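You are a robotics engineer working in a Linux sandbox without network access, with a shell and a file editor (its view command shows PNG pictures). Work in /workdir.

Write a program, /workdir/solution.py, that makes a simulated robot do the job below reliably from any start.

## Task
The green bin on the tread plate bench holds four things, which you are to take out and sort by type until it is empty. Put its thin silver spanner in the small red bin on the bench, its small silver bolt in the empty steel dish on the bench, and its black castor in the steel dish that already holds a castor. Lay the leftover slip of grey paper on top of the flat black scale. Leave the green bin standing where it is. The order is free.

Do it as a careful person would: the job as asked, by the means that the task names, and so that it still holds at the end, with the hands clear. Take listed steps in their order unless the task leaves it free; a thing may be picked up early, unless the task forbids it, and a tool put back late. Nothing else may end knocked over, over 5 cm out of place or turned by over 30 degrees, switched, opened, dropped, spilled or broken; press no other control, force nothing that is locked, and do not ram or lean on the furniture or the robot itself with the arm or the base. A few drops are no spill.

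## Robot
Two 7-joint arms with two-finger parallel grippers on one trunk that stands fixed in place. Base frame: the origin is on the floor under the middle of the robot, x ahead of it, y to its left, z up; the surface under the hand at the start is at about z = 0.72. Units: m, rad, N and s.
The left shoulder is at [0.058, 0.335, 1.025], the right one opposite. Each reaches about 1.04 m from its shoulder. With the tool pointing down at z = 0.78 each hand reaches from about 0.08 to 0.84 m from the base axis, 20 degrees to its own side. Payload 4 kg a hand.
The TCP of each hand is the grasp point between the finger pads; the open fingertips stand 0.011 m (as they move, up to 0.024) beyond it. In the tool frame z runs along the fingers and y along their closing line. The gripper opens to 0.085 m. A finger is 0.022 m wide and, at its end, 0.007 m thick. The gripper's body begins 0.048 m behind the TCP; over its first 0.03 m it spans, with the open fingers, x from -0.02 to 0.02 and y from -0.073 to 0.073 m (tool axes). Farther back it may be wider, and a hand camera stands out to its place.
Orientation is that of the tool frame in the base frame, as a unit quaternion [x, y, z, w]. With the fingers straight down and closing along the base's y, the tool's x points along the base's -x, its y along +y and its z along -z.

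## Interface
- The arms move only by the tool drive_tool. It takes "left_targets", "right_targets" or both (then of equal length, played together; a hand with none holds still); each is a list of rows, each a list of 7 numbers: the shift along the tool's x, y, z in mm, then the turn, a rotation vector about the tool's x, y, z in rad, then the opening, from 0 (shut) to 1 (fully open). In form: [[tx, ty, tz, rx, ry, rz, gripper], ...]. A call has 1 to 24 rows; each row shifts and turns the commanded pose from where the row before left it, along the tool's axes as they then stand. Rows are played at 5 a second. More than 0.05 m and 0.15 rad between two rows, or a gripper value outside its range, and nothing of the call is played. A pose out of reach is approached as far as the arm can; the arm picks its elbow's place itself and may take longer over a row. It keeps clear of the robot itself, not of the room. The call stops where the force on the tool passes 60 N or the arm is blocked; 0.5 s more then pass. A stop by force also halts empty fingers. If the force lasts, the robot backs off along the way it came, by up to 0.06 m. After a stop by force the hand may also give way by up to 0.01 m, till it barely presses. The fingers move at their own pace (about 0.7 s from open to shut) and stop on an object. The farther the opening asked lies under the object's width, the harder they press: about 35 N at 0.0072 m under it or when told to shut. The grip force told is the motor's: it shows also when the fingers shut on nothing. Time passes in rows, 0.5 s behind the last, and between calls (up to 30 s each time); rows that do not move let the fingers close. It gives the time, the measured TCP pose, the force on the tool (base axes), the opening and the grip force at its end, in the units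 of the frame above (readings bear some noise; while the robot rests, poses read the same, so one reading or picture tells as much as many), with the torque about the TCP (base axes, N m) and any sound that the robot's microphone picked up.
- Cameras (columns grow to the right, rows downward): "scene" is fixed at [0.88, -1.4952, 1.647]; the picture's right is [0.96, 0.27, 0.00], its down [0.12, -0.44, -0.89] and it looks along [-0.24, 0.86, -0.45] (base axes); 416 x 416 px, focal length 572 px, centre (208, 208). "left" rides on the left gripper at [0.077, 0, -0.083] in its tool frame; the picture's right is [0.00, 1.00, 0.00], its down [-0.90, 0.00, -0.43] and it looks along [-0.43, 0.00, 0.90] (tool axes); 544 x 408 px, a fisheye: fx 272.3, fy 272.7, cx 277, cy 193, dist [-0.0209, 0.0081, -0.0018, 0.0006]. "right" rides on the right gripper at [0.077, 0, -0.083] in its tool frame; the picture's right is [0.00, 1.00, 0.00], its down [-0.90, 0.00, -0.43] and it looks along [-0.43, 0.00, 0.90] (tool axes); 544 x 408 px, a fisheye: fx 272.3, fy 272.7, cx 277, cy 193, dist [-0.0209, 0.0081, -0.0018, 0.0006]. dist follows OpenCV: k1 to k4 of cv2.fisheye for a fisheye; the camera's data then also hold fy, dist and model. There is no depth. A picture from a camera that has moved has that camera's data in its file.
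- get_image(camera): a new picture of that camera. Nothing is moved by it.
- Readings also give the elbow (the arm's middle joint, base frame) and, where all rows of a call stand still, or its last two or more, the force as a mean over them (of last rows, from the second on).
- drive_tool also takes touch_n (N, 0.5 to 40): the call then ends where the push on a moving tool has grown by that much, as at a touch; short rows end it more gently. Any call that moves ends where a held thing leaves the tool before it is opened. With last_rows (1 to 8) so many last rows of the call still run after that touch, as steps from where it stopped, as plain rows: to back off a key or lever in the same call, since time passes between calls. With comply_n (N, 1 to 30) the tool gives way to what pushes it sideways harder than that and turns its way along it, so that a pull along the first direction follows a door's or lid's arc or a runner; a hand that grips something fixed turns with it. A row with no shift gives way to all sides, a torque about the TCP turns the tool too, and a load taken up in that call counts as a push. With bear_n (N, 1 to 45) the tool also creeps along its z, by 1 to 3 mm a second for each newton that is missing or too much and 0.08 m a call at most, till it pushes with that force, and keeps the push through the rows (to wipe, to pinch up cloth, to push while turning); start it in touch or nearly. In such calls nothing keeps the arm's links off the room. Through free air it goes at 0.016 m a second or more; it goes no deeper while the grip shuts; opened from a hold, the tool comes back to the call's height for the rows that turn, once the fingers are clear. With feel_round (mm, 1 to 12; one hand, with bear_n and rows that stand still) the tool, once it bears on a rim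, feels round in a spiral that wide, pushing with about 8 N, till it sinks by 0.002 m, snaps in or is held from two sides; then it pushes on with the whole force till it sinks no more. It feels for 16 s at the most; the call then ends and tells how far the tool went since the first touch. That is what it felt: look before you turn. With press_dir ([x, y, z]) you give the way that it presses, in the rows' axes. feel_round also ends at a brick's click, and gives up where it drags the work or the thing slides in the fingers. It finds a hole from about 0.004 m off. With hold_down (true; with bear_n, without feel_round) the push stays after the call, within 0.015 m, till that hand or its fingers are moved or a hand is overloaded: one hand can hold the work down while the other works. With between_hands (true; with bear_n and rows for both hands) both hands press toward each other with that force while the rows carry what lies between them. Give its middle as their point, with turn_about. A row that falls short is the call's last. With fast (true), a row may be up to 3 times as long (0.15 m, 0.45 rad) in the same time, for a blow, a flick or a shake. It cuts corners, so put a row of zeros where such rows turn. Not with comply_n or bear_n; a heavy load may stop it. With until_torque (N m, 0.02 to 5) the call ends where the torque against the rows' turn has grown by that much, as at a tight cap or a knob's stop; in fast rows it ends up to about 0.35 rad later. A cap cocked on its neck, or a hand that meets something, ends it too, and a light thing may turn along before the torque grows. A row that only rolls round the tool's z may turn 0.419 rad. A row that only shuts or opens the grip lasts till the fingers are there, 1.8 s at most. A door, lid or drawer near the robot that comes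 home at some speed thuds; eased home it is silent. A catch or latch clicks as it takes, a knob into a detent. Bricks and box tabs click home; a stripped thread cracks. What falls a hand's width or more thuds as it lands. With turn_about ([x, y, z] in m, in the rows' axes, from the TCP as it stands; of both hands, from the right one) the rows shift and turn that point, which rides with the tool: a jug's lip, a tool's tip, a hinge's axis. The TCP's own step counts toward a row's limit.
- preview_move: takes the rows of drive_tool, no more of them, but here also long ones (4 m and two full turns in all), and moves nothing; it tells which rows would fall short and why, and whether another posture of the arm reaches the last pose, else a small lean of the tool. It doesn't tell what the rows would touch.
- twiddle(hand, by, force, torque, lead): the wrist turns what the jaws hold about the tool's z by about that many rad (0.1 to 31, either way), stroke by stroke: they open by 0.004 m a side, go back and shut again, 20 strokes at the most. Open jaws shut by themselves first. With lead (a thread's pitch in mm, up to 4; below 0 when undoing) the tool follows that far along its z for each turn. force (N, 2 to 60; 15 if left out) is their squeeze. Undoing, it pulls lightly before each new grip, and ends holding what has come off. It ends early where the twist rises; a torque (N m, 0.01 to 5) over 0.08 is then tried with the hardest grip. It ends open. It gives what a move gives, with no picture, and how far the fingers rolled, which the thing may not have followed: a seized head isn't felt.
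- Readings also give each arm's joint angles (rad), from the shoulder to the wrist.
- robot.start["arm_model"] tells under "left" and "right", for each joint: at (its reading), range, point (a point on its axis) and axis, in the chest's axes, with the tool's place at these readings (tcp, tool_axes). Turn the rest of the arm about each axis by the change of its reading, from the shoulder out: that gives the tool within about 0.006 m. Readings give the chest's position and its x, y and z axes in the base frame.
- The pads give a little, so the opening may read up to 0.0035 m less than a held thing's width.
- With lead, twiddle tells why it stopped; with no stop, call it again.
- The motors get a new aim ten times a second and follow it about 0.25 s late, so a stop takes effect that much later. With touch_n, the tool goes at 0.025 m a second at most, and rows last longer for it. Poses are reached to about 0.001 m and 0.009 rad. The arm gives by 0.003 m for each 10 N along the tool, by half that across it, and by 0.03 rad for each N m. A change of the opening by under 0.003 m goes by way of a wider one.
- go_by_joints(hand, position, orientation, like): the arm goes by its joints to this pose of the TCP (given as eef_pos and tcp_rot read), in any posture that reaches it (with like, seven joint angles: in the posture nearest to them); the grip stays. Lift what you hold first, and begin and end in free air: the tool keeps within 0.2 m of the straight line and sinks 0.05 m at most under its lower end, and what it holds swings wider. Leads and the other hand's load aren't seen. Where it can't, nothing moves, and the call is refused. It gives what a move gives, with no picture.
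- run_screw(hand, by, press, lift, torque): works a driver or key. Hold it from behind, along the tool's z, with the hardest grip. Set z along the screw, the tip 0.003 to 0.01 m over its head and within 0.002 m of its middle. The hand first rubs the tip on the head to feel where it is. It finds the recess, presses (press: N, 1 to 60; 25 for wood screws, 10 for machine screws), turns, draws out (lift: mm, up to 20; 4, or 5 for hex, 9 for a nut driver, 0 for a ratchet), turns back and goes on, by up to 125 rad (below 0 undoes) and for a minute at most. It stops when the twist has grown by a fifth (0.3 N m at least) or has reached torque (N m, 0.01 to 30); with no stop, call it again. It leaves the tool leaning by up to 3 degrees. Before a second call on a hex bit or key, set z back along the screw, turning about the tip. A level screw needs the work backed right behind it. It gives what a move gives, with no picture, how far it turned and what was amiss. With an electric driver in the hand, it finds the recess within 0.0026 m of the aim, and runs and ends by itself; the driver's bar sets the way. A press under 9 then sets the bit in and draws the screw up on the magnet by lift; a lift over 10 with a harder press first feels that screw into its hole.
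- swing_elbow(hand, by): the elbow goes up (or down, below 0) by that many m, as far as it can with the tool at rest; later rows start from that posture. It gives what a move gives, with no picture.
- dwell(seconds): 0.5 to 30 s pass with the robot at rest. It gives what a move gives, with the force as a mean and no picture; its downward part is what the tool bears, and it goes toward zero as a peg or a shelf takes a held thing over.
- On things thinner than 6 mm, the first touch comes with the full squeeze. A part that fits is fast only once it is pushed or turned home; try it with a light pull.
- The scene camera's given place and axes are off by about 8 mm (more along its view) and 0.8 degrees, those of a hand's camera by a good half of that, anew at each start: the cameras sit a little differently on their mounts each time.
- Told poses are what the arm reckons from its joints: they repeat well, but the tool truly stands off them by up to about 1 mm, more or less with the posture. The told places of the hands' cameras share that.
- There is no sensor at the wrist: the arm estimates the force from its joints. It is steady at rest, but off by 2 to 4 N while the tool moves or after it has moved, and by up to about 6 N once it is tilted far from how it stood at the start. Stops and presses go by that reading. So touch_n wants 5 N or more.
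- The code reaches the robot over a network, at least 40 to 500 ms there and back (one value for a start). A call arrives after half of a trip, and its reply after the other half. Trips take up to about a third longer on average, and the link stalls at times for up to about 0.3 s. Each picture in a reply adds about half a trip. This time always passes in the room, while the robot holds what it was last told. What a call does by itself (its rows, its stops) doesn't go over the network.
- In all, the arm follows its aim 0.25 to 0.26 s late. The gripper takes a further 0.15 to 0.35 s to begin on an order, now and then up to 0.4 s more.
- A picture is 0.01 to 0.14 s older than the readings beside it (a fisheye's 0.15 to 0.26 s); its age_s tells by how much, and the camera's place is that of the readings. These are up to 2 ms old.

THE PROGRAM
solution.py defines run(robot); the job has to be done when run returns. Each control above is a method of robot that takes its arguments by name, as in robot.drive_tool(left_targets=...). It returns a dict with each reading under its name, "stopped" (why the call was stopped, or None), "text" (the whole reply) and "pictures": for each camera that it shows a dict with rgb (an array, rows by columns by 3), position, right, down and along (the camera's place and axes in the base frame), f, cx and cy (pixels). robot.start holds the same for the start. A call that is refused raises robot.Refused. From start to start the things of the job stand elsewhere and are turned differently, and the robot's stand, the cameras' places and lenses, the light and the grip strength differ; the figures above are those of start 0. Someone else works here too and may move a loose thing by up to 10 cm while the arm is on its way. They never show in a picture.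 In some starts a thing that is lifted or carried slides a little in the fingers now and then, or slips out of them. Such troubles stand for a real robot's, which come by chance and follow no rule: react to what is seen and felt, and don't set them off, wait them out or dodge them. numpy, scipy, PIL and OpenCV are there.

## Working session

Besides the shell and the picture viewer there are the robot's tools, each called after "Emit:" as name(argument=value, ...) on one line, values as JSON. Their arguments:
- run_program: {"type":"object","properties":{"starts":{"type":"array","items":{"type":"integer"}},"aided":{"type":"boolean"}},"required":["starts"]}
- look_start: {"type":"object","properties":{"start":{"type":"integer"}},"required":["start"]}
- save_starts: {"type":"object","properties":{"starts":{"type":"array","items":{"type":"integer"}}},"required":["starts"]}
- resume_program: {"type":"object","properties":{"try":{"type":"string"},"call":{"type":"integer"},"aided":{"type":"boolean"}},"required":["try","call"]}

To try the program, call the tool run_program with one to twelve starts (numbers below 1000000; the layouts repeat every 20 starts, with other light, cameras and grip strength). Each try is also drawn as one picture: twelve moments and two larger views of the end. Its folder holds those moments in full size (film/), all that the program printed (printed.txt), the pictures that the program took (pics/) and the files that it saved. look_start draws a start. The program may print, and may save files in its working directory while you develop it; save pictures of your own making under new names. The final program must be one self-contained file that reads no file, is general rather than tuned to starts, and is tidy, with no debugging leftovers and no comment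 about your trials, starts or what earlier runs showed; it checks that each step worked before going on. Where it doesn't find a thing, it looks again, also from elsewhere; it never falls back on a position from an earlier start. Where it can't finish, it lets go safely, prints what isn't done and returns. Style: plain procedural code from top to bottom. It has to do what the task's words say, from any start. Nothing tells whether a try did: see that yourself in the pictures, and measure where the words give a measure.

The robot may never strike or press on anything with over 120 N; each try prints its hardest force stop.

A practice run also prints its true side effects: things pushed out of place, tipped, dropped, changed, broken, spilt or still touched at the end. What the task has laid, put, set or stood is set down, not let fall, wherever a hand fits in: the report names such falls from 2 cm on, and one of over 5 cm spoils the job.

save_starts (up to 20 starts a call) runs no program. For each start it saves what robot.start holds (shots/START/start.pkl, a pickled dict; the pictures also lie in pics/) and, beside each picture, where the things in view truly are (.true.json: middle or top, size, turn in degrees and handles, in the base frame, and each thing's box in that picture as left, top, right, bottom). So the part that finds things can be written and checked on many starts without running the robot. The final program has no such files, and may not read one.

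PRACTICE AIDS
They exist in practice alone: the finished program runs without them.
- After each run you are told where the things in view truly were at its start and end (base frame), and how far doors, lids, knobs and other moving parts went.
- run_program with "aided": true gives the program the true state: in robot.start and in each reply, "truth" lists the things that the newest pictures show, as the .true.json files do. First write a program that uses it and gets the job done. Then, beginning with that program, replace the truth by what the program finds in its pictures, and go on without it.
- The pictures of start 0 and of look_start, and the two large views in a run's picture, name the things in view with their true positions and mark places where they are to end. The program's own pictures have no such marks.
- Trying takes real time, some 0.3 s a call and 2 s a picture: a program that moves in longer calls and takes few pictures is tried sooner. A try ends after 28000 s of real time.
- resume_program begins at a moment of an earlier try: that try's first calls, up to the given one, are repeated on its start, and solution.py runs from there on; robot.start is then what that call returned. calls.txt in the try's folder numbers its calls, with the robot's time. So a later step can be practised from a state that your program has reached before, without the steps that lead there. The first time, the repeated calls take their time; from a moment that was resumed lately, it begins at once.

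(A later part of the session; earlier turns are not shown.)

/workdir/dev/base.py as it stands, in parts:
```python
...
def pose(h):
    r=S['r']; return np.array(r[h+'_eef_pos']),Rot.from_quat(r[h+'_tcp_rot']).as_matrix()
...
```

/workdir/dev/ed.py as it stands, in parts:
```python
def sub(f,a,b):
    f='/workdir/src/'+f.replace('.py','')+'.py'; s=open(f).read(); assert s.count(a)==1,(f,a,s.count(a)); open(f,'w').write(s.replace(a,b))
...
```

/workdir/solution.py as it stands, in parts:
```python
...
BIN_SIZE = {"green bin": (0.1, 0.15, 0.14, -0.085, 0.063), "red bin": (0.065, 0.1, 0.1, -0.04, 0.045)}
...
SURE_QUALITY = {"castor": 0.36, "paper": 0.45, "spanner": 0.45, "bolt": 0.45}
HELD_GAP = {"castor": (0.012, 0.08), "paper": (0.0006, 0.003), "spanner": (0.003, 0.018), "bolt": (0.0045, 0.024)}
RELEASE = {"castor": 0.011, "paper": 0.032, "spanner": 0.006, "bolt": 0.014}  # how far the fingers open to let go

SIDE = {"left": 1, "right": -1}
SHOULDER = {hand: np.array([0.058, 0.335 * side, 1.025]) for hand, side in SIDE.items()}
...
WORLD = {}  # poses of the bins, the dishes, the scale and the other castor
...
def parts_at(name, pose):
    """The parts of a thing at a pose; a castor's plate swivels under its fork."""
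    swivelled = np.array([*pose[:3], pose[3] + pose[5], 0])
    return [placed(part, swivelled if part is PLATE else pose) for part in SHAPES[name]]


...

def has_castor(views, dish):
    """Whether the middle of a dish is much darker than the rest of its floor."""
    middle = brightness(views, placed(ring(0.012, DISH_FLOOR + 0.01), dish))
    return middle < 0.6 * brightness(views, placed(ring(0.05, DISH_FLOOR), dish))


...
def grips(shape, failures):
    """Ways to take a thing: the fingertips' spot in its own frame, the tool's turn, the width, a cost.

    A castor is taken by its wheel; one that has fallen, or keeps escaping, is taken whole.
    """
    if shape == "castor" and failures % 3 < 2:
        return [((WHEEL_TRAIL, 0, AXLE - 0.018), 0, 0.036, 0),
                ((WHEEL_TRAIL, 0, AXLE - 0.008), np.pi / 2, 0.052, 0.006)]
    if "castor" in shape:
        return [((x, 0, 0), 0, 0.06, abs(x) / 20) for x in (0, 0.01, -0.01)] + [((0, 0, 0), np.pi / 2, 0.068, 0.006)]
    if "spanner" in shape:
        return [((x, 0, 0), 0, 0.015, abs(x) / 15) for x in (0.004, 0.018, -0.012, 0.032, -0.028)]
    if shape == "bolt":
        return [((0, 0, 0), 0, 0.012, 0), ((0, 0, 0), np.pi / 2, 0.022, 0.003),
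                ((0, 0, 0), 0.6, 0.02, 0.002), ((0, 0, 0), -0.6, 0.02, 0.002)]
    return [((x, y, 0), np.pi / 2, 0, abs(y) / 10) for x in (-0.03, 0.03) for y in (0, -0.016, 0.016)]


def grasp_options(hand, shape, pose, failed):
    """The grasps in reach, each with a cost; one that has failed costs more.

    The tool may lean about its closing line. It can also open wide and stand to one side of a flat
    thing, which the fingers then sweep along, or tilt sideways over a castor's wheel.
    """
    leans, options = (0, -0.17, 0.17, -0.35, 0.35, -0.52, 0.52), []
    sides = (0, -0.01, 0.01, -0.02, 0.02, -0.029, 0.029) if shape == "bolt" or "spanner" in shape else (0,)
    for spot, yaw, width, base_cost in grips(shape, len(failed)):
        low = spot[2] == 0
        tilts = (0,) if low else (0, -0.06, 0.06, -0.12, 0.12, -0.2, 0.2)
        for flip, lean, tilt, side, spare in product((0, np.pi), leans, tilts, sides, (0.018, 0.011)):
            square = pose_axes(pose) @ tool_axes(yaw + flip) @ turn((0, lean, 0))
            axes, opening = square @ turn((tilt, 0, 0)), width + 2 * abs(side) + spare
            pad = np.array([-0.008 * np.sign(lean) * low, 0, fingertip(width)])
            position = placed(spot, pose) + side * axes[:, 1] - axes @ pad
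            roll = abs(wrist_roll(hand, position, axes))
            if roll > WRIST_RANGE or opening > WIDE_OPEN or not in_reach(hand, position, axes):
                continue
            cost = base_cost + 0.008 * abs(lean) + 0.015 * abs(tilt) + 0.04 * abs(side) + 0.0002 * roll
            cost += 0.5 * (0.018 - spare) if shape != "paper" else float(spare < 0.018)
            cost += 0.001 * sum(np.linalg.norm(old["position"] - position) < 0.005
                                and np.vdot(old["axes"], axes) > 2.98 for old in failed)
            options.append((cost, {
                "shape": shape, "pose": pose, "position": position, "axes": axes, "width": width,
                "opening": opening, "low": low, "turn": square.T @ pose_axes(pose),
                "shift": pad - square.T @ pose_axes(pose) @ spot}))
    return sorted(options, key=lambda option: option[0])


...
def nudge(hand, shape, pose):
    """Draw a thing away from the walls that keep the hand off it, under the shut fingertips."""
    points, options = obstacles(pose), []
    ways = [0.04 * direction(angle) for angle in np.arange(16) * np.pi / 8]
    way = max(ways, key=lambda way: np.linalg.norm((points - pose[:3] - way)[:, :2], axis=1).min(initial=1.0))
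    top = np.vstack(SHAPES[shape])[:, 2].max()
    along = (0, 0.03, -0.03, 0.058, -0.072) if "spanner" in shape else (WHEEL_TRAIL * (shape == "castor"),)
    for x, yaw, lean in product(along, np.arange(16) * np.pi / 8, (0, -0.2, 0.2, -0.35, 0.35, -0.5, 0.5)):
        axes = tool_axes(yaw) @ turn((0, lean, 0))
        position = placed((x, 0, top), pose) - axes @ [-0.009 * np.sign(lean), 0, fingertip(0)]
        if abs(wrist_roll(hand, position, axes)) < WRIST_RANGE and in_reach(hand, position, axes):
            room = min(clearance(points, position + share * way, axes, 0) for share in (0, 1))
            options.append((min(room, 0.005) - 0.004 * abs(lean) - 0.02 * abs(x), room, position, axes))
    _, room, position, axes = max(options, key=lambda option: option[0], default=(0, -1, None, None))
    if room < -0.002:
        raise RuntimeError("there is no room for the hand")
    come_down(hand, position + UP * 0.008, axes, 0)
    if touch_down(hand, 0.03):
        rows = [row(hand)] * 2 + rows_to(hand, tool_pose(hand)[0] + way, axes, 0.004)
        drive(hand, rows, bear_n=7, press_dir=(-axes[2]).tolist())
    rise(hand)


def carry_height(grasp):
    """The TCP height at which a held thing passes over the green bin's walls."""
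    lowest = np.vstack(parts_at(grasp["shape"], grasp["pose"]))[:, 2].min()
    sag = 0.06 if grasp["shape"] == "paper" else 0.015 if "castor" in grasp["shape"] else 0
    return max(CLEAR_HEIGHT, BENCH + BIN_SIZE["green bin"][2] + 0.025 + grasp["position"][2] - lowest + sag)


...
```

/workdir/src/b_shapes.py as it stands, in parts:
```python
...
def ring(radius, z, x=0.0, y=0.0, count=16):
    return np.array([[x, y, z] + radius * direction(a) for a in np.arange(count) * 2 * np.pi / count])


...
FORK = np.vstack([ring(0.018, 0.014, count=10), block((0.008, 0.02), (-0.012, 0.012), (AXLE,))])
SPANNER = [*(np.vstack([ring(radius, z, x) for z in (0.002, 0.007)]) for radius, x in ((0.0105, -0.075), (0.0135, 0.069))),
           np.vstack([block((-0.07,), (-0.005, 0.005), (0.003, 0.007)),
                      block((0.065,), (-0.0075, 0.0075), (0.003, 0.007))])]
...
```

```bash
cd /workdir; cat src/h_job.py src/z_debug.py; cat dev/build.sh dev/brief.sh dev/ed.py dev/show.py; ls runs
```

```text
# ---------------------------------------------------------------- the job

def plate_directions(castor):
    return [castor[3] + castor[5] + k * np.pi / 2 for k in range(4)]


def room_direction(hand):
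    """The way that the other castor is to give: square to its plate, along its axle, away from the robot."""
    other = WORLD["other castor"]
    return direction(max(plate_directions(other), key=lambda angle: (
        abs(np.sin(angle - other[3])) + 0.2 * np.cos(angle - bearing(hand, other)))))


def make_room(hand):
    """Slide the other castor to one side of its dish, so that a second one can stand beside it."""
    for attempt in range(4):
        try:
            views = look_around(hand, WORLD["castor dish"], BENCH + 0.2)
            refind("castor dish", views)
            other = WORLD["other castor"] = find_other_castor(views)
            away, middle = room_direction(hand), np.array([*WORLD["castor dish"][:2], other[2]])
            grasp = plan_grasp(hand, "castor", other, without="other castor")
            if (other[:3] - middle) @ away > CASTOR_OFFSET - 0.009 or attempt == 3 or grasp is None:
                return
            take(hand, grasp)
            position, axes = plan_set_down(hand, grasp, [(middle + CASTOR_OFFSET * away, other[3])], "other castor")
            rise(hand, tool_pose(hand)[0][2] + 0.008)
            move(hand, position + UP * 0.008, axes, step=0.01)
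            set_down(hand, grasp, position, axes)
        except RuntimeError as trouble:
            print(f"making room in the dish: {trouble}")
            if hand in HELD:
                touch_down(hand, 0.02)
            let_go(hand, 0.012)


def goals_for(hand, name, grasp):
    """The places and yaws at which a thing may be set down on its target."""
    target = WORLD[TARGET[name]]
    place = np.array([*target[:2], floor_of(TARGET[name])])
    if name == "castor" and "other castor" in WORLD:
        # The plates stand square to each other; a wheel may trail outward, a fallen castor lies alongside.
        away, least = room_direction(hand), -1.5 if grasp["shape"] == "castor" else -0.5
        yaws = [yaw - grasp["pose"][5] for yaw in plate_directions(WORLD["other castor"])]
        return [(place - CASTOR_OFFSET * away, yaw) for yaw in yaws if least < direction(yaw) @ away < 0.71]
    if name == "castor":
        place -= CASTOR_OFFSET * direction(bearing(hand, place))
    if name == "paper":
        place += 0.015 * direction(target[3] + np.pi / 2)
    count = 2 if name in ("paper", "spanner") else 8
    return [(place, target[3] + np.pi / 2 + 2 * np.pi * k / count) for k in range(count)]


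def deliver(hand, name, grasp):
    """Lift the held thing, see once more where its target stands, and set the thing down there."""
    height, target = carry_height(grasp), TARGET[name]
    if name == "paper":
        # The pinched fold takes up part of the sheet, and the rest droops toward the fingers.
        grasp["shift"][1] *= 0.45
    rise(hand, height, step=0.025)
    position, axes = plan_set_down(hand, grasp, goals_for(hand, name, grasp))
    for aside, higher in ((0 if name == "spanner" else 0.055, 0), (0.02, 0.06)):
        move(hand, (*(WORLD[target][:2] - aside * axes[:2, 0]), height + higher), axes)
        if refind(target, [look(hand)]):
            break
    position, axes = plan_set_down(hand, grasp, goals_for(hand, name, grasp))
    move(hand, (*position[:2], height), axes, step=0.03)
    set_down(hand, grasp, position, axes)


def take_references(hand, target):
    """Pictures of a target and of the way to it; they show later where a thing has come to lie."""
    start, end, references = WORLD["green bin"][:2], WORLD[target][:2], []
    count = round(np.linalg.norm(end - start) / 0.17)
    for spot in np.linspace(end, start, max(count, 1), endpoint=False):
        z = BENCH + (0.26 if references else 0.22)
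        references.append((spot, z, look_around(hand, spot, z)))
    refind(target, references[0][2])
    return references


def sort_out(hand, name):
    """Take one thing from the green bin to where it belongs; returns whether it got there."""
    if name == "castor":
        make_room(hand)
    references = take_references(hand, TARGET[name])
    near, delivered, unseen, failed, FAINT[:] = WORLD["green bin"], False, 0, [], []
    for attempt in range(ATTEMPTS):
        try:
            quality, shape, pose = find_thing(hand, name, references, near, attempt, delivered)
            if shape is None:
                unseen += 1
                if delivered or unseen == 3:
                    return delivered
                raise RuntimeError("it is not seen")
            if has_arrived(name, pose):
                return True
            if quality < SURE_QUALITY[name]:
                FAINT.append(pose[:2])
            else:
                delivered = False
            grasp = plan_grasp(hand, shape, pose, failed)
            if holds(TARGET[name], pose, 0.01) and name != "paper" and (grasp is None or len(failed) > 1):
                return True
            if grasp is None:
                if quality < SURE_QUALITY[name] and pose[2] > level_at(pose) + 0.005:
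                    raise RuntimeError("it is not seen clearly")
                nudge(hand, shape, pose)
            else:
                stayed = any(np.linalg.norm(old["pose"][:2] - pose[:2]) < 0.005 for old in failed)
                failed.append(grasp)
                take(hand, grasp, check=not stayed)
                delivered, failed, FAINT[:] = False, [], []
                deliver(hand, name, grasp)
                delivered = True
            near = tool_pose(hand)[0]
        except RuntimeError as trouble:
            print(f"{name}: {trouble}")
            near = HELD[hand]["position"] if hand in HELD else tool_pose(hand)[0]
            wind_up(hand)
    return delivered


def run(robot):
    STATE.update(robot=robot, reading=robot.start)
    undone = list(TARGET)
    try:
        for hand in SIDE:
            MOUNT[hand], OPENING[hand] = np.zeros(6), WIDE_OPEN
            BALANCE[hand] = balance(robot.start["pictures"][hand])
            park(hand)
        survey()
        # What one thing hinders in the first round is free in the second.
        for name in list(TARGET) * 2:
            if name in undone and "green bin" in WORLD and TARGET[name] in WORLD:
                hand = "left" if WORLD[TARGET[name]][1] > 0 else "right"
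                if sort_out(hand, name):
                    undone.remove(name)
                park(hand)
    except (RuntimeError, robot.Refused) as trouble:
        print(f"stopped: {trouble}")
        for hand in list(HELD):
            wind_up(hand)
    print("not done: " + ", ".join(undone) if undone else "all four things are sorted")


# DEBUG (not part of the final program)
import pickle, time, traceback
_META = []
def _log(*a):
    with open('log.txt', 'a') as f: print('%6.1f' % STATE['reading']['clock'], *a, file=f)
def _fmt(v):
    if isinstance(v, np.ndarray): return np.array2string(v, precision=4, suppress_small=True, max_line_width=200) if v.size < 8 else '<arr>'
    if isinstance(v, dict): return '{' + ' '.join(f'{k}={_fmt(v[k])}' for k in ('position', 'opening', 'side', 'width') if k in v) + (' yaw/lean=' + _fmt(np.degrees(np.hstack(yaw_and_lean(v['axes'])))[:3].round()) if 'opening' in v else '') + '}' if 'rgb' not in v else '<view>'
    if isinstance(v, list) and v and (isinstance(v[0], dict) or getattr(v[0], 'size', 0) > 8): return '<%s>' % ','.join(str(x.get('n', '?')) if isinstance(x, dict) else 'e' for x in v)
    if isinstance(v, (list, tuple)): return '(' + ', '.join(_fmt(x) for x in v[:3]) + ')'
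    if isinstance(v, (float, np.floating)): return '%.4g' % v
    return str(v)
def _trace(name, after=None):
    f = globals()[name]
    def g(*a, **k):
        try: r = f(*a, **k)
        except Exception as e:
            _log(name, 'RAISED', repr(e), after(*a) if after else ''); raise
        _log(name, *[_fmt(x) for x in a][:2], '->', _fmt(r), after(*a) if after else ''); return r
    globals()[name] = g
def _hand(hand, *a): return 'tcp %s gap %.4f' % (_fmt(tool_pose(hand)[0]), finger_gap(hand))
for _n in ('find_fixture', 'locate', 'find_other_castor', 'sort_out'): _trace(_n)
_trace('calibrate', lambda h, *a: _fmt(MOUNT[h] * 1000))
_plan = plan_grasp
def plan_grasp(*a, **k):
    r = _plan(*a, **k); _log('plan_grasp', a[1], _fmt(r)); return r
for _n in ('take', 'touch_down', 'let_go', 'deliver'): _trace(_n, _hand)
_fs = fit_shape
def fit_shape(name, views, *a, **k):
    r = _fs(name, views, *a, **k); _log('    fit', name, _fmt(views), _fmt(r)); return r
_drive = drive
def drive(hand, rows, **k):
    try: return _drive(hand, rows, **k)
    finally:
        t = STATE['reading']['text']; s = STATE['reading']['stopped'] or ''
        if s and 'as much as was asked' not in s or 'heard' in t: _log('EVENT', s[:140], [l for l in t.split('\n') if l.startswith('heard')], _hand(hand))
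def look(hand):
    import inspect
    r = STATE['robot'].get_image(camera=hand)
    v = make_view(hand, r['pictures'][hand], *tool_pose(hand), finger_gap(hand)); v['n'] = len(_META)
    _META.append(dict(tag='/'.join(f.function for f in inspect.stack()[1:6] if f.function not in ('g', '<listcomp>')), hand=hand, pos=STATE['reading'][hand + '_eef_pos'], rot=STATE['reading'][hand + '_tcp_rot'],
                      gap=finger_gap(hand), mount={h: m.copy() for h, m in MOUNT.items()}, world={k: p.copy() for k, p in WORLD.items()}, truth=r.get('truth'), clock=STATE['reading']['clock']))
    pickle.dump(_META, open('meta.pkl', 'wb')); return v
def _truth(name):
    key = {'castor': 'bare castor', 'paper': 'paper scrap', 'spanner': 'spanner', 'bolt': 'castor bolt'}[name]
    for m in _META[:-4:-1]:
        for t in m['truth'] or []:
            if t['name'] == key: return 'TRUE %s yaw %s tilt %s' % (t.get('centre'), t.get('yaw'), t.get('tilt'))
    return 'TRUE ?'
_trace('find_thing', lambda h, n, *a: _truth(n)); _trace('nudge', _hand)
_DROPS = {}
_deliver = deliver
def deliver(hand, name, grasp):
    if _DROPS.get(name, 0) <= 0: return _deliver(hand, name, grasp)
    _DROPS[name] -= 1
    rng = np.random.default_rng(int(STATE['reading']['clock'] * 1000))
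    height = carry_height(grasp); rise(hand, height, step=0.02)
    first = STATE.setdefault('first ' + name, tool_pose(hand))
    move(hand, *first)
    position, axes = plan_set_down(hand, grasp, goals_for(hand, name, grasp))
    goal = np.array([*(WORLD[TARGET[name]][:2] - 0.055 * axes[:2, 0]), height])
    rows = rows_to(hand, goal, reaching(hand, goal, axes), 0.03)[:24]
    k = rng.integers(0, len(rows) - 1); rows = rows[:k + 3]
    OPENING[hand] = min(finger_gap(hand) + 0.015, WIDE_OPEN)
    for r in rows[k:]: r[6] = OPENING[hand] / WIDE_OPEN
    del HELD[hand]; drive(hand, rows); _log('DROPPED', name, _hand(hand))
    raise RuntimeError('test drop')
def print(*a, _p=print, **k):
    if 'file' in k: _p(*a, **k)
    elif _DROPS: _log('PRINT', *a)
    else: _p(*a)
_run = run
def run(robot):
    try: _run(robot)
    except Exception:
        _log(traceback.format_exc()); raise
#!/bin/bash
# usage: build.sh ['extra python line']
cd /workdir; cat src/*.py > solution.py; echo "$1" >> solution.py; python -c "import solution"
#!/bin/bash
# brief.sh run from to : compact log
grep -v '    fit\|find_fixture\|let_go\|touch_down\|PRINT\|calibrate' $1/log.txt | awk -v a=${2:-0} -v b=${3:-99999} '$1>=a && $1<=b' | sed -E 's/\{position.*\} ->/->/; s/ +/ /g; s/RuntimeError//; s/(\.[0-9]{3})[0-9]+/\1/g; s/(left|right) //; s/ 0\. 0\. \]/]/; s/position=//; s/opening=/o/; s/ width=[0-9.]+//; s/yaw\/lean=//' | cut -c1-170
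def sub(f,a,b):
    f='/workdir/src/'+f.replace('.py','')+'.py'; s=open(f).read(); assert s.count(a)==1,(f,a,s.count(a)); open(f,'w').write(s.replace(a,b))
def swap(f,start,end,new):
    """replace from the line holding `start` up to (not including) `end` (None = end of file)"""
    f='/workdir/src/'+f.replace('.py','')+'.py'; s=open(f).read(); i=s.index(start); j=len(s) if end is None else s.index(end,i+1)
    open(f,'w').write(s[:i]+new+s[j:])
import sys; sys.path.insert(0,'/workdir/dev')
from lab import *
m=tags(sys.argv[1]); ids=[int(a) for a in sys.argv[4:]]
ims=[]
for i in ids:
    im=cv2.imread(m[i]['file'])[...,::-1].copy(); cv2.putText(im,str(i),(5,25),0,0.9,(255,255,0),2); ims.append(im)
save(ims,int(sys.argv[2]),sc=float(sys.argv[3]))
002_start0
003_start0
004_start0
005_start0
005_start13
005_start8
006_start0
006_start13
006_start8
007_start1
007_start10
007_start11
007_start17
007_start19
007_start2
007_start3
007_start4
007_start5
007_start6
007_start7
007_start9
008_start17
008_start9
009_start1
009_start4
010_start21
010_start22
010_start23
010_start26
010_start29
010_start37
011_start43
011_start45
012_start21
012_start43
013_start20
013_start27
013_start28
013_start30
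013_start31
013_start32
013_start33
013_start34
013_start35
013_start36
013_start38
013_start39
018_start40
018_start47
018_start52
018_start59
019_start20
020_start20
```

```bash
cd /workdir; dev/brief.sh runs/018_start52 0 2000 | grep -n -i "paper\|DROPPED\|EVENT\|sort_out" | head -60
```

```text
10: 208.3 EVENT ['heard: thud'] tcp [0.804 0.325 0.945] gap 0.044
11: 208.3 DROPPED castor tcp [0.804 0.325 0.945] gap 0.044
17: 288.0 sort_out castor -> True 
18: 339.9 locate paper <46,47,48> -> (0.808, paper, [0.556 0.090 0.724 0.903]) 
19: 339.9 find_thing paper -> (0.808, paper, [0.556 0.090 0.724 0.903]) TRUE [0.556, 0.09, 0.724] yaw None tilt None
20: 339.9 plan_grasp paper {[0.537 0.066 0.748] o0.018 [142. 0. -0.]}
22: 363.2 DROPPED paper tcp [0.515 0.210 0.968] gap 0.016
23: 376.9 locate paper <50,51,52> -> (0.355, paper, [0.467 0.211 0.741 0.066]) 
24: 390.1 locate paper <53,54,55> -> (0.420, paper, [0.464 0.210 0.736 0.174]) 
25: 406.0 locate paper <56,57,58> -> (0.275, paper, [ 0.629 -0.038 0.724 1.523]) 
26: 420.2 locate paper <59,60,61> -> (0.262, paper, [ 0.569 -0.034 0.724 1.573]) 
27: 420.2 find_thing paper -> (0.420, paper, [0.464 0.210 0.736 0.174]) TRUE [0.469, 0.21, 0.736] yaw None tilt None
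28: 420.2 plan_grasp paper {[0.493 0.216 0.762] o0.018 [-80. -20. -3.]}
30: 464.7 locate paper <62,63,64> -> (0.327, paper, [ 0.466 0.209 0.72 -0.041]) 
31: 477.9 locate paper <65,66,67> -> (0.392, paper, [ 0.456 0.208 0.72 -0.051]) 
32: 493.8 locate paper <68,69,70> -> (0.270, paper, [ 0.629 -0.039 0.724 1.518]) 
33: 508.4 locate paper <71,72,73> -> (0.277, paper, [ 0.629 -0.038 0.724 1.524]) 
34: 508.4 find_thing paper -> (0.392, paper, [ 0.456 0.208 0.72 -0.051]) TRUE [0.463, 0.208, 0.724] yaw None tilt None
35: 508.4 plan_grasp paper {[0.426 0.206 0.745] o0.018 [ 87. -10. 1.]}
37: 541.8 locate paper <74,75,76> -> (0.306, paper, [0.461 0.213 0.72 0.095]) 
38: 555.5 locate paper <77,78,79> -> (0.387, paper, [ 0.448 0.208 0.72 -0.022]) 
39: 572.1 locate paper <80,81,82> -> (0.283, paper, [ 0.629 -0.038 0.724 1.52]) 
40: 587.1 locate paper <83,84,85> -> (0.261, paper, [ 0.569 -0.034 0.724 1.574]) 
41: 587.1 find_thing paper -> (0.283, paper, [ 0.629 -0.038 0.724 1.52]) TRUE [0.453, 0.207, 0.725] yaw None tilt None
42: 587.1 plan_grasp paper {[ 0.609 -0.007 0.749] o0.018 [177. -2. -30.]}
44: 615.7 locate paper <87,88,89> -> (0.280, paper, [ 0.629 -0.039 0.724 1.521]) 
45: 629.7 locate paper <90,91,92> -> (0.300, paper, [0.461 0.212 0.72 0.087]) 
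46: 643.3 locate paper <93,94,95> -> (0.392, paper, [ 0.447 0.207 0.72 -0.047]) 
47: 659.5 locate paper <96,97,98> -> (0.277, paper, [ 0.629 -0.039 0.724 1.520]) 
48: 659.5 find_thing paper -> (0.280, paper, [ 0.629 -0.039 0.724 1.521]) TRUE [0.453, 0.207, 0.725] yaw None tilt None
49: 659.5 plan_grasp paper {[ 0.609 -0.008 0.749] o0.018 [177. -1. -30.]}
51: 693.6 locate paper <99,100,101> -> (0.278, paper, [ 0.629 -0.039 0.724 1.519]) 
52: 707.2 locate paper <102,103,104> -> (0.315, paper, [0.461 0.213 0.72 0.09]) 
53: 721.0 locate paper <105,106,107> -> (0.398, paper, [ 0.447 0.207 0.72 -0.029]) 
54: 737.5 locate paper <108,109,110> -> (0.273, paper, [ 0.569 -0.035 0.724 1.576]) 
55: 737.5 find_thing paper -> (0.273, paper, [ 0.569 -0.035 0.724 1.576]) TRUE [0.453, 0.207, 0.725] yaw None tilt None
56: 737.5 plan_grasp paper {[ 0.568 -0.005 0.750] o0.018 [-180. 0. -20.]}
58: 765.4 locate paper <112,113,114> -> (0.273, paper, [ 0.568 -0.035 0.724 1.576]) 
59: 779.0 locate paper <115,116,117> -> (0.314, paper, [0.461 0.212 0.72 0.090]) 
60: 792.3 locate paper <118,119,120> -> (0.397, paper, [ 0.448 0.207 0.72 -0.047]) 
61: 808.8 locate paper <121,122,123> -> (0.282, paper, [ 0.629 -0.038 0.724 1.523]) 
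62: 808.8 find_thing paper -> (0.273, paper, [ 0.568 -0.035 0.724 1.576]) TRUE [0.453, 0.207, 0.725] yaw None tilt None
63: 808.8 plan_grasp paper {[ 0.556 -0.005 0.749] o0.018 [-180. 0. -10.]}
65: 842.9 locate paper <124,125,126> -> (0.278, paper, [ 0.629 -0.039 0.724 1.515]) 
66: 856.6 locate paper <127,128,129> -> (0.310, paper, [0.461 0.212 0.72 0.091]) 
67: 870.2 locate paper <130,131,132> -> (0.395, paper, [ 0.447 0.208 0.72 -0.037]) 
68: 886.4 locate paper <133,134,135> -> (0.273, paper, [ 0.569 -0.033 0.724 1.579]) 
69: 886.4 find_thing paper -> (0.25, None, None) TRUE [0.453, 0.207, 0.725] yaw None tilt None
70: 903.4 locate paper <136,137,138> -> (0.278, paper, [ 0.63 -0.039 0.724 1.523]) 
71: 916.9 locate paper <139,140,141> -> (0.314, paper, [0.461 0.212 0.72 0.085]) 
72: 930.2 locate paper <142,143,144> -> (0.389, paper, [ 0.448 0.208 0.72 -0.045]) 
73: 946.3 locate paper <145,146,147> -> (0.284, paper, [ 0.629 -0.038 0.724 1.518]) 
74: 946.3 find_thing paper -> (0.25, None, None) TRUE [0.453, 0.207, 0.725] yaw None tilt None
75: 962.9 locate paper <148,149,150> -> (0.274, paper, [ 0.569 -0.035 0.724 1.584]) 
76: 976.4 locate paper <151,152,153> -> (0.313, paper, [0.461 0.212 0.72 0.076]) 
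77: 989.8 locate paper <154,155,156> -> (0.390, paper, [ 0.447 0.208 0.72 -0.037]) 
78:1005.9 locate paper <157,158,159> -> (0.269, paper, [ 0.569 -0.033 0.724 1.572]) 
79:1005.9 find_thing paper -> (0.25, None, None) TRUE [0.453, 0.207, 0.725] yaw None tilt None
80:1005.9 sort_out paper -> False 
85:1087.9 EVENT stopped in row 10 (hand): the held thing left the tool; the commanded pose is now the measured one [] tcp [ 0.571 -0.027 0.911] gap 0.000
```

```bash
cd /workdir; dev/brief.sh runs/018_start52 355 600 | grep -v locate; python dev/show.py runs/018_start52 3 0.8 53 54 55 65 66 67
```

```text
 357.1 take -> None tcp [0.538 0.065 0.749] gap 0.001
 363.2 DROPPED paper tcp [0.515 0.210 0.968] gap 0.016
 420.2 find_thing paper -> (0.420, paper, [0.464 0.210 0.736 0.174]) TRUE [0.469, 0.21, 0.736] yaw None tilt None
 420.2 plan_grasp paper {[0.493 0.216 0.762] o0.018 [-80. -20. -3.]}
 445.3 take RAISED ('the fingers did not close on it as they should') tcp [0.494 0.211 0.747] gap 0.003
 508.4 find_thing paper -> (0.392, paper, [ 0.456 0.208 0.72 -0.051]) TRUE [0.463, 0.208, 0.724] yaw None tilt None
 508.4 plan_grasp paper {[0.426 0.206 0.745] o0.018 [ 87. -10. 1.]}
 528.7 take RAISED ('the fingers did not close on it as they should') tcp [0.426 0.206 0.743] gap 0.000
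 587.1 find_thing paper -> (0.283, paper, [ 0.629 -0.038 0.724 1.52]) TRUE [0.453, 0.207, 0.725] yaw None tilt None
 587.1 plan_grasp paper {[ 0.609 -0.007 0.749] o0.018 [177. -2. -30.]}
 599.8 take RAISED ('it is no longer where it was seen') tcp [ 0.610 -0.007 0.751] gap 0.018
```

View /workdir/dev/s.png

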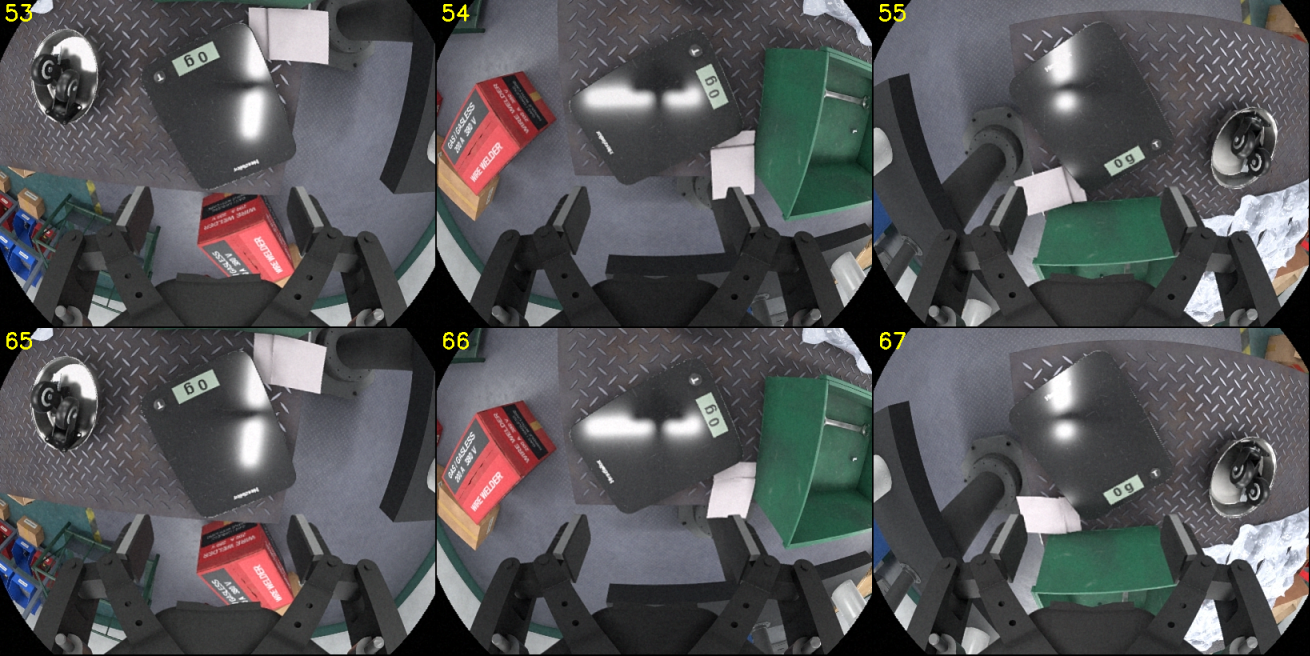

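```bash
cd /workdir; rm -rf src_v3; cp -r src src_v3
python - <<'E'
import sys; sys.path.insert(0,'dev')
from ed import *
sub('a_head','"paper": (0.0006, 0.003)','"paper": (0.0006, 0.006)')
sub('f_find','''def has_castor(views, dish):''','''def overhang(point):
    """How far a point lies on the robot's side of the green bin, where the bench may end."""
    return max(0.0, WORLD["green bin"][0] - BIN_SIZE["green bin"][0] - point[0])


def has_castor(views, dish):''')
sub('g_grasp','''    A castor is taken by its wheel; one that has fallen, or keeps escaping, is taken whole.
''','''    A castor is taken by its wheel; one that has fallen, or keeps escaping, is taken whole. The spanner
    is taken near its balance point, or it would swing down between the fingers.
''')
sub('g_grasp','abs(x) / 15) for x in (0.004, 0.018, -0.012, 0.032, -0.028)]','abs(x) / 15) for x in (0.002, -0.007, 0.009, -0.016)]')
sub('g_grasp','''            cost += 0.5 * (0.018 - spare) if shape != "paper" else float(spare < 0.018)
''','''            cost += 0.5 * (0.018 - spare) if shape != "paper" else float(spare < 0.018) + 0.3 * overhang(position)
''')
sub('g_grasp','''    way = max(ways, key=lambda way: np.linalg.norm((points - pose[:3] - way)[:, :2], axis=1).min(initial=1.0))
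''','''    way = max(ways, key=lambda way: np.linalg.norm((points - pose[:3] - way)[:, :2], axis=1).min(initial=1.0)
              - 2 * overhang(pose[:3] + way))
''')
sub('g_grasp','''    """The TCP height at which a held thing passes over the green bin's walls."""
    lowest = np.vstack(parts_at(grasp["shape"], grasp["pose"]))[:, 2].min()
    sag = 0.06 if grasp["shape"] == "paper" else 0.015 if "castor" in grasp["shape"] else 0
''','''    """The TCP height at which a held thing passes over the green bin's walls, even if it sags."""
    lowest = np.vstack(parts_at(grasp["shape"], grasp["pose"]))[:, 2].min()
    sag = SAG[grasp["shape"].split()[0]]
''')
sub('a_head','''# how far the fingers open to let go
''','''# how far the fingers open to let go
SAG = {"castor": 0.015, "paper": 0.06, "spanner": 0.05, "bolt": 0}  # how far a held thing may droop or slide
''')
E
dev/build.sh; cat src/[a-h]*.py > solution.py; awk 'length>120{print FILENAME": "FNR": "length}' src/[a-h]*.py; python -m pyflakes solution.py 2>&1 | head; wc solution.py
```

```text
src/b_shapes.py: 48: 123
python3.13: No module named pyflakes
 1241  7474 57880 solution.py
```

```bash
cd /workdir; python - <<'E'
import sys; sys.path.insert(0,'dev')
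from ed import *
sub('b_shapes','''SPANNER = [*(np.vstack([ring(radius, z, x) for z in (0.002, 0.007)]) for radius, x in ((0.0105, -0.075), (0.0135, 0.069))),
''','''SPANNER = [np.vstack([ring(0.0105, z, -0.075) for z in (0.002, 0.007)]),
           np.vstack([ring(0.0135, z, 0.069) for z in (0.002, 0.007)]),
''')
E
dev/build.sh
```

```text
(no output)
```

Emit:
run_program(starts=[700,701,702,703,704,705,706,707,708,709,710,711])

```text
start 700: the program ran to its end; ended at 543 s after 228 calls; force stops 0; side effects: none; picture: runs/021_start700/film.png
truly, at the start (base frame, m): bare castor middle [0.476, 0.101, 0.726], turned -89.0 degrees; steel parts dish middle [0.75, 0.37, 0.741], turned -90.0 degrees; spanner middle [0.55, 0.075, 0.728], turned -90.0 degrees; small red spares bin middle [0.519, -0.36, 0.77], turned 93.0 degrees; castor bolt middle [0.485, 0.024, 0.728], turned -90.0 degrees; steel parts dish middle [0.514, -0.119, 0.741], turned 92.0 degrees; paper scrap middle [0.505, 0.19, 0.724], its own corners [[0.513, 0.26, 0.724], [0.439, 0.166, 0.724], [0.498, 0.12, 0.724], [0.572, 0.214, 0.724]], 100% lying open; kitchen scale middle [0.487, 0.492, 0.729], turned -84.0 degrees; bare castor wheel middle [0.476, 0.087, 0.765], turned to -0.5 degrees (shut 0.0, open 360.0); large green spares bin middle [0.505, 0.12, 0.79], turned 0.0 degrees; bare castor fork middle [0.476, 0.096, 0.746], turned to -1.3 degrees (shut 0.0, open 360.0); kitchen scale tare button middle [0.407, 0.429, 0.739], slid to -0.0 (shut 0.0, open 0.002); frontmost empty polythene bag of the heap middle [0.758, -0.057, 0.777]; full polythene bag middle [0.714, -0.01, 0.74]; bagged castor middle [0.71, 0.005, 0.745], turned -5.0 degrees; castor fork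 middle [0.713, -0.015, 0.74], turned to -1.2 degrees (shut 0.0, open 360.0)
truly, at the end (base frame, m): bare castor middle [0.721, 0.372, 0.736], turned -92.0 degrees; steel parts dish middle [0.75, 0.37, 0.741], turned -90.0 degrees; spanner middle [0.517, -0.362, 0.728], turned -177.0 degrees; small red spares bin middle [0.52, -0.36, 0.77], turned 93.0 degrees; castor bolt middle [0.515, -0.121, 0.738], turned -91.0 degrees; steel parts dish middle [0.514, -0.119, 0.741], turned 92.0 degrees; paper scrap middle [0.522, 0.496, 0.742], its own corners [[0.575, 0.539, 0.738], [0.468, 0.528, 0.738], [0.476, 0.453, 0.738], [0.583, 0.464, 0.738]], 96% lying open; kitchen scale middle [0.487, 0.492, 0.729], turned -84.0 degrees; kitchen scale tare button middle [0.407, 0.429, 0.739], slid to -0.0 (shut 0.0, open 0.002); bare castor wheel middle [0.721, 0.358, 0.775], turned to -1.1 degrees (shut 0.0, open 360.0); bagged castor middle [0.7, -0.372, 0.745], turned 90.0 degrees; large green spares bin middle [0.506, 0.12, 0.79], turned 0.0 degrees; bare castor fork middle [0.721, 0.367, 0.756], turned to -0.0 degrees (shut 0.0, open 360.0); near brake castor middle [0.667, -0.617, 0.745], turned 30.0 degrees; full polythene bag middle [0.713, -0.368, 0.74]; castor fork middle [0.72, -0.367, 0.74], turned to -1.5 degrees (shut 0.0, open 360.0)
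truly, parts that move: bare castor wheel turns from 0 (shut) to 360 (open) degrees: -0.5 at the start, -1.1 to -0.5 on the way, -1.1 at the end; bare castor fork turns from 0 (shut) to 360 (open) degrees: -1.3 at the start, -1.3 to 0.4 on the way, -0 at the end; kitchen scale tare button slides from 0 (shut) to 2 (open) mm: -0 at the start, -0 to -0 on the way, -0 at the end; castor fork turns from 0 (shut) to 360 (open) degrees: -1.2 at the start, -1.9 to -1.2 on the way, -1.5 at the end; far brake castor wheel turns from 0 (shut) to 360 (open) degrees: 0.1 at the start, -0.3 to 0.1 on the way, -0.3 at the end; far brake castor fork turns from 0 (shut) to 360 (open) degrees: -12.6 at the start, -12.6 to -9.3 on the way, -9.3 at the end; far brake castor pedal turns from 0 (shut) to 24 (open) degrees: -0 at the start, -0 to -0 on the way, -0 at the end; castor wheel turns from 0 (shut) to 360 (open) degrees: -0.1 at the start, -0.4 to -0 on the way, -0 at the end
all four things are sorted

start 701: the program ran to its end; ended at 541 s after 237 calls; force stops 0; side effects: none; picture: runs/021_start701/film.png
truly, at the start (base frame, m): bare castor middle [0.526, 0.051, 0.726], turned -89.0 degrees; steel parts dish middle [0.8, 0.32, 0.741], turned -90.0 degrees; spanner middle [0.6, 0.025, 0.728], turned -90.0 degrees; small red spares bin middle [0.581, -0.409, 0.77], turned -31.0 degrees; castor bolt middle [0.535, -0.026, 0.728], turned -90.0 degrees; steel parts dish middle [0.584, -0.187, 0.741], turned -78.0 degrees; paper scrap middle [0.555, 0.14, 0.724], its own corners [[0.563, 0.21, 0.724], [0.489, 0.116, 0.724], [0.548, 0.069, 0.724], [0.622, 0.164, 0.724]], 100% lying open; kitchen scale middle [0.551, 0.43, 0.729], turned -161.0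 degrees; large green spares bin middle [0.555, 0.07, 0.79], turned 0.0 degrees; bare castor wheel middle [0.526, 0.037, 0.765], turned to -0.5 degrees (shut 0.0, open 360.0); bare castor fork middle [0.526, 0.046, 0.746], turned to -1.3 degrees (shut 0.0, open 360.0); castor wheel middle [0.746, -0.317, 0.736], turned to -0.4 degrees (shut 0.0, open 360.0); full polythene bag middle [0.771, -0.189, 0.74]; castor wheel middle [0.776, -0.199, 0.736], turned to -0.0 degrees (shut 0.0, open 360.0); frontmost empty polythene bag of the heap middle [0.808, -0.107, 0.777]; castor fork middle [0.764, -0.308, 0.74], turned to -2.6 degrees (shut 0.0, open 360.0)
truly, at the end (base frame, m): bare castor middle [0.769, 0.324, 0.736], turned -98.0 degrees; steel parts dish middle [0.8, 0.32, 0.741], turned -90.0 degrees; spanner middle [0.58, -0.411, 0.728], turned -120.0 degrees; small red spares bin middle [0.58, -0.409, 0.77], turned -31.0 degrees; castor bolt middle [0.584, -0.191, 0.738], turned -89.0 degrees; steel parts dish middle [0.584, -0.187, 0.741], turned -78.0 degrees; paper scrap middle [0.545, 0.438, 0.742], its own corners [[0.491, 0.479, 0.738], [0.527, 0.377, 0.738], [0.598, 0.403, 0.738], [0.561, 0.504, 0.738]], 96% lying open; kitchen scale middle [0.551, 0.43, 0.729], turned -161.0 degrees; kitchen scale tare button middle [0.471, 0.493, 0.739], slid to -0.0 (shut 0.0, open 0.002); bagged castor middle [0.75, -0.422, 0.745], turned 90.0 degrees
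truly, parts that move: bare castor wheel turns from 0 (shut) to 360 (open) degrees: -0.5 at the start, -2 to -0.5 on the way, -1.9 at the end; bare castor fork turns from 0 (shut) to 360 (open) degrees: -1.3 at the start, -3.5 to 4.1 on the way, 4.1 at the end; castor wheel turns from 0 (shut) to 360 (open) degrees: -0.4 at the start, -0.4 to -0.4 on the way, -0.4 at the end; castor wheel turns from 0 (shut) to 360 (open) degrees: -0 at the start, -0 to -0 on the way, -0 at the end; castor fork turns from 0 (shut) to 360 (open) degrees: -2.6 at the start, -2.6 to -1.2 on the way, -2.2 at the end; kitchen scale tare button slides from 0 (shut) to 2 (open) mm: -0 at the start, -0 to -0 on the way, -0 at the end; far brake castor wheel turns from 0 (shut) to 360 (open) degrees: 0.1 at the start, -2.5 to 0.1 on the way, -2.5 at the end; far brake castor fork turns from 0 (shut) to 360 (open) degrees: -12.6 at the start, -12.6 to -8.9 on the way, -8.9 at the end
all four things are sorted

start 702: the program ran to its end; ended at 555 s after 239 calls; force stops 0; side effects: none; picture: runs/021_start702/film.png
truly, at the start (base frame, m): bare castor middle [0.526, 0.101, 0.726], turned -89.0 degrees; steel parts dish middle [0.8, 0.37, 0.741], turned -90.0 degrees; spanner middle [0.6, 0.075, 0.728], turned -90.0 degrees; small red spares bin middle [0.58, -0.405, 0.77], turned 28.0 degrees; steel parts dish middle [0.609, -0.182, 0.741], turned 93.0 degrees; paper scrap middle [0.555, 0.19, 0.724], its own corners [[0.563, 0.26, 0.724], [0.489, 0.166, 0.724], [0.548, 0.119, 0.724], [0.622, 0.214, 0.724]], 100% lying open; kitchen scale middle [0.535, 0.414, 0.729], turned 64.0 degrees; bare castor wheel middle [0.526, 0.087, 0.765], turned to -0.5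 degrees (shut 0.0, open 360.0); large green spares bin middle [0.555, 0.12, 0.79], turned 0.0 degrees; bare castor fork middle [0.526, 0.096, 0.746], turned to -1.3 degrees (shut 0.0, open 360.0)
truly, at the end (base frame, m): bare castor middle [0.769, 0.371, 0.736], turned -94.0 degrees; steel parts dish middle [0.799, 0.37, 0.741], turned -90.0 degrees; spanner middle [0.583, -0.408, 0.728], turned -62.0 degrees; small red spares bin middle [0.58, -0.405, 0.77], turned 28.0 degrees; castor bolt middle [0.608, -0.184, 0.738], turned -83.0 degrees; steel parts dish middle [0.609, -0.182, 0.741], turned 93.0 degrees; paper scrap middle [0.508, 0.426, 0.742], its own corners [[0.44, 0.418, 0.738], [0.537, 0.37, 0.738], [0.57, 0.436, 0.738], [0.474, 0.485, 0.738]], 97% lying open; kitchen scale middle [0.535, 0.414, 0.729], turned 64.0 degrees; kitchen scale tare button middle [0.636, 0.426, 0.739], slid to -0.0 (shut 0.0, open 0.002); large green spares bin middle [0.555, 0.12, 0.79], turned 0.0 degrees; bare castor wheel middle [0.768, 0.358, 0.775], turned to -2.5 degrees (shut 0.0, open 360.0); bagged castor middle [0.75, -0.372, 0.745], turned 90.0 degrees
truly, parts that move: bare castor wheel turns from 0 (shut) to 360 (open) degrees: -0.5 at the start, -2.5 to -0.5 on the way, -2.5 at the end; bare castor fork turns from 0 (shut) to 360 (open) degrees: -1.3 at the start, -3.5 to 0.3 on the way, -1.6 at the end; kitchen scale tare button slides from 0 (shut) to 2 (open) mm: -0 at the start, -0 to -0 on the way, -0 at the end; far brake castor wheel turns from 0 (shut) to 360 (open) degrees: 0.1 at the start, -2.1 to 0.1 on the way, -2.1 at the end; far brake castor pedal turns from 0 (shut) to 24 (open) degrees: -0 at the start, -0 to -0 on the way, -0 at the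 end; far brake castor fork turns from 0 (shut) to 360 (open) degrees: -12.6 at the start, -12.6 to -11.2 on the way, -11.2 at the end; castor wheel turns from 0 (shut) to 360 (open) degrees: -0.1 at the start, -0.1 to -0 on the way, -0 at the end; castor wheel turns from 0 (shut) to 360 (open) degrees: -0.4 at the start, -0.4 to -0.4 on the way, -0.4 at the end
all four things are sorted

start 703: the program ran to its end; ended at 563 s after 230 calls; force stops 0; side effects: none; picture: runs/021_start703/film.png
truly, at the start (base frame, m): bare castor middle [0.476, 0.051, 0.726], turned -89.0 degrees; steel parts dish middle [0.75, 0.32, 0.741], turned -90.0 degrees; spanner middle [0.55, 0.025, 0.728], turned -90.0 degrees; small red spares bin middle [0.486, -0.425, 0.77], turned 123.0 degrees; steel parts dish middle [0.52, -0.17, 0.741], turned -90.0 degrees; paper scrap middle [0.505, 0.14, 0.724], its own corners [[0.513, 0.21, 0.724], [0.439, 0.116, 0.724], [0.498, 0.069, 0.724], [0.572, 0.164, 0.724]], 100% lying open; kitchen scale middle [0.484, 0.379, 0.729], turned -95.0 degrees; kitchen scale tare button middle [0.393, 0.332, 0.739], slid to -0.0 (shut 0.0, open 0.002); large green spares bin middle [0.505, 0.07, 0.79], turned 0.0 degrees; bare castor wheel middle [0.476, 0.037, 0.765], turned to -0.5 degrees (shut 0.0, open 360.0); bare castor fork middle [0.476, 0.046, 0.746], turned to -1.3 degrees (shut 0.0, open 360.0); far brake castor wheel middle [0.747, 0.306, 0.775], turned to 0.1 degrees (shut 0.0, open 360.0); far brake castor fork middle [0.749, 0.315, 0.756], turned to -12.6 degrees (shut 0.0, open 360.0); far brake castor pedal middle [0.743, 0.286, 0.746], turned to -0.0 degrees (shut 0.0, open 24.0)
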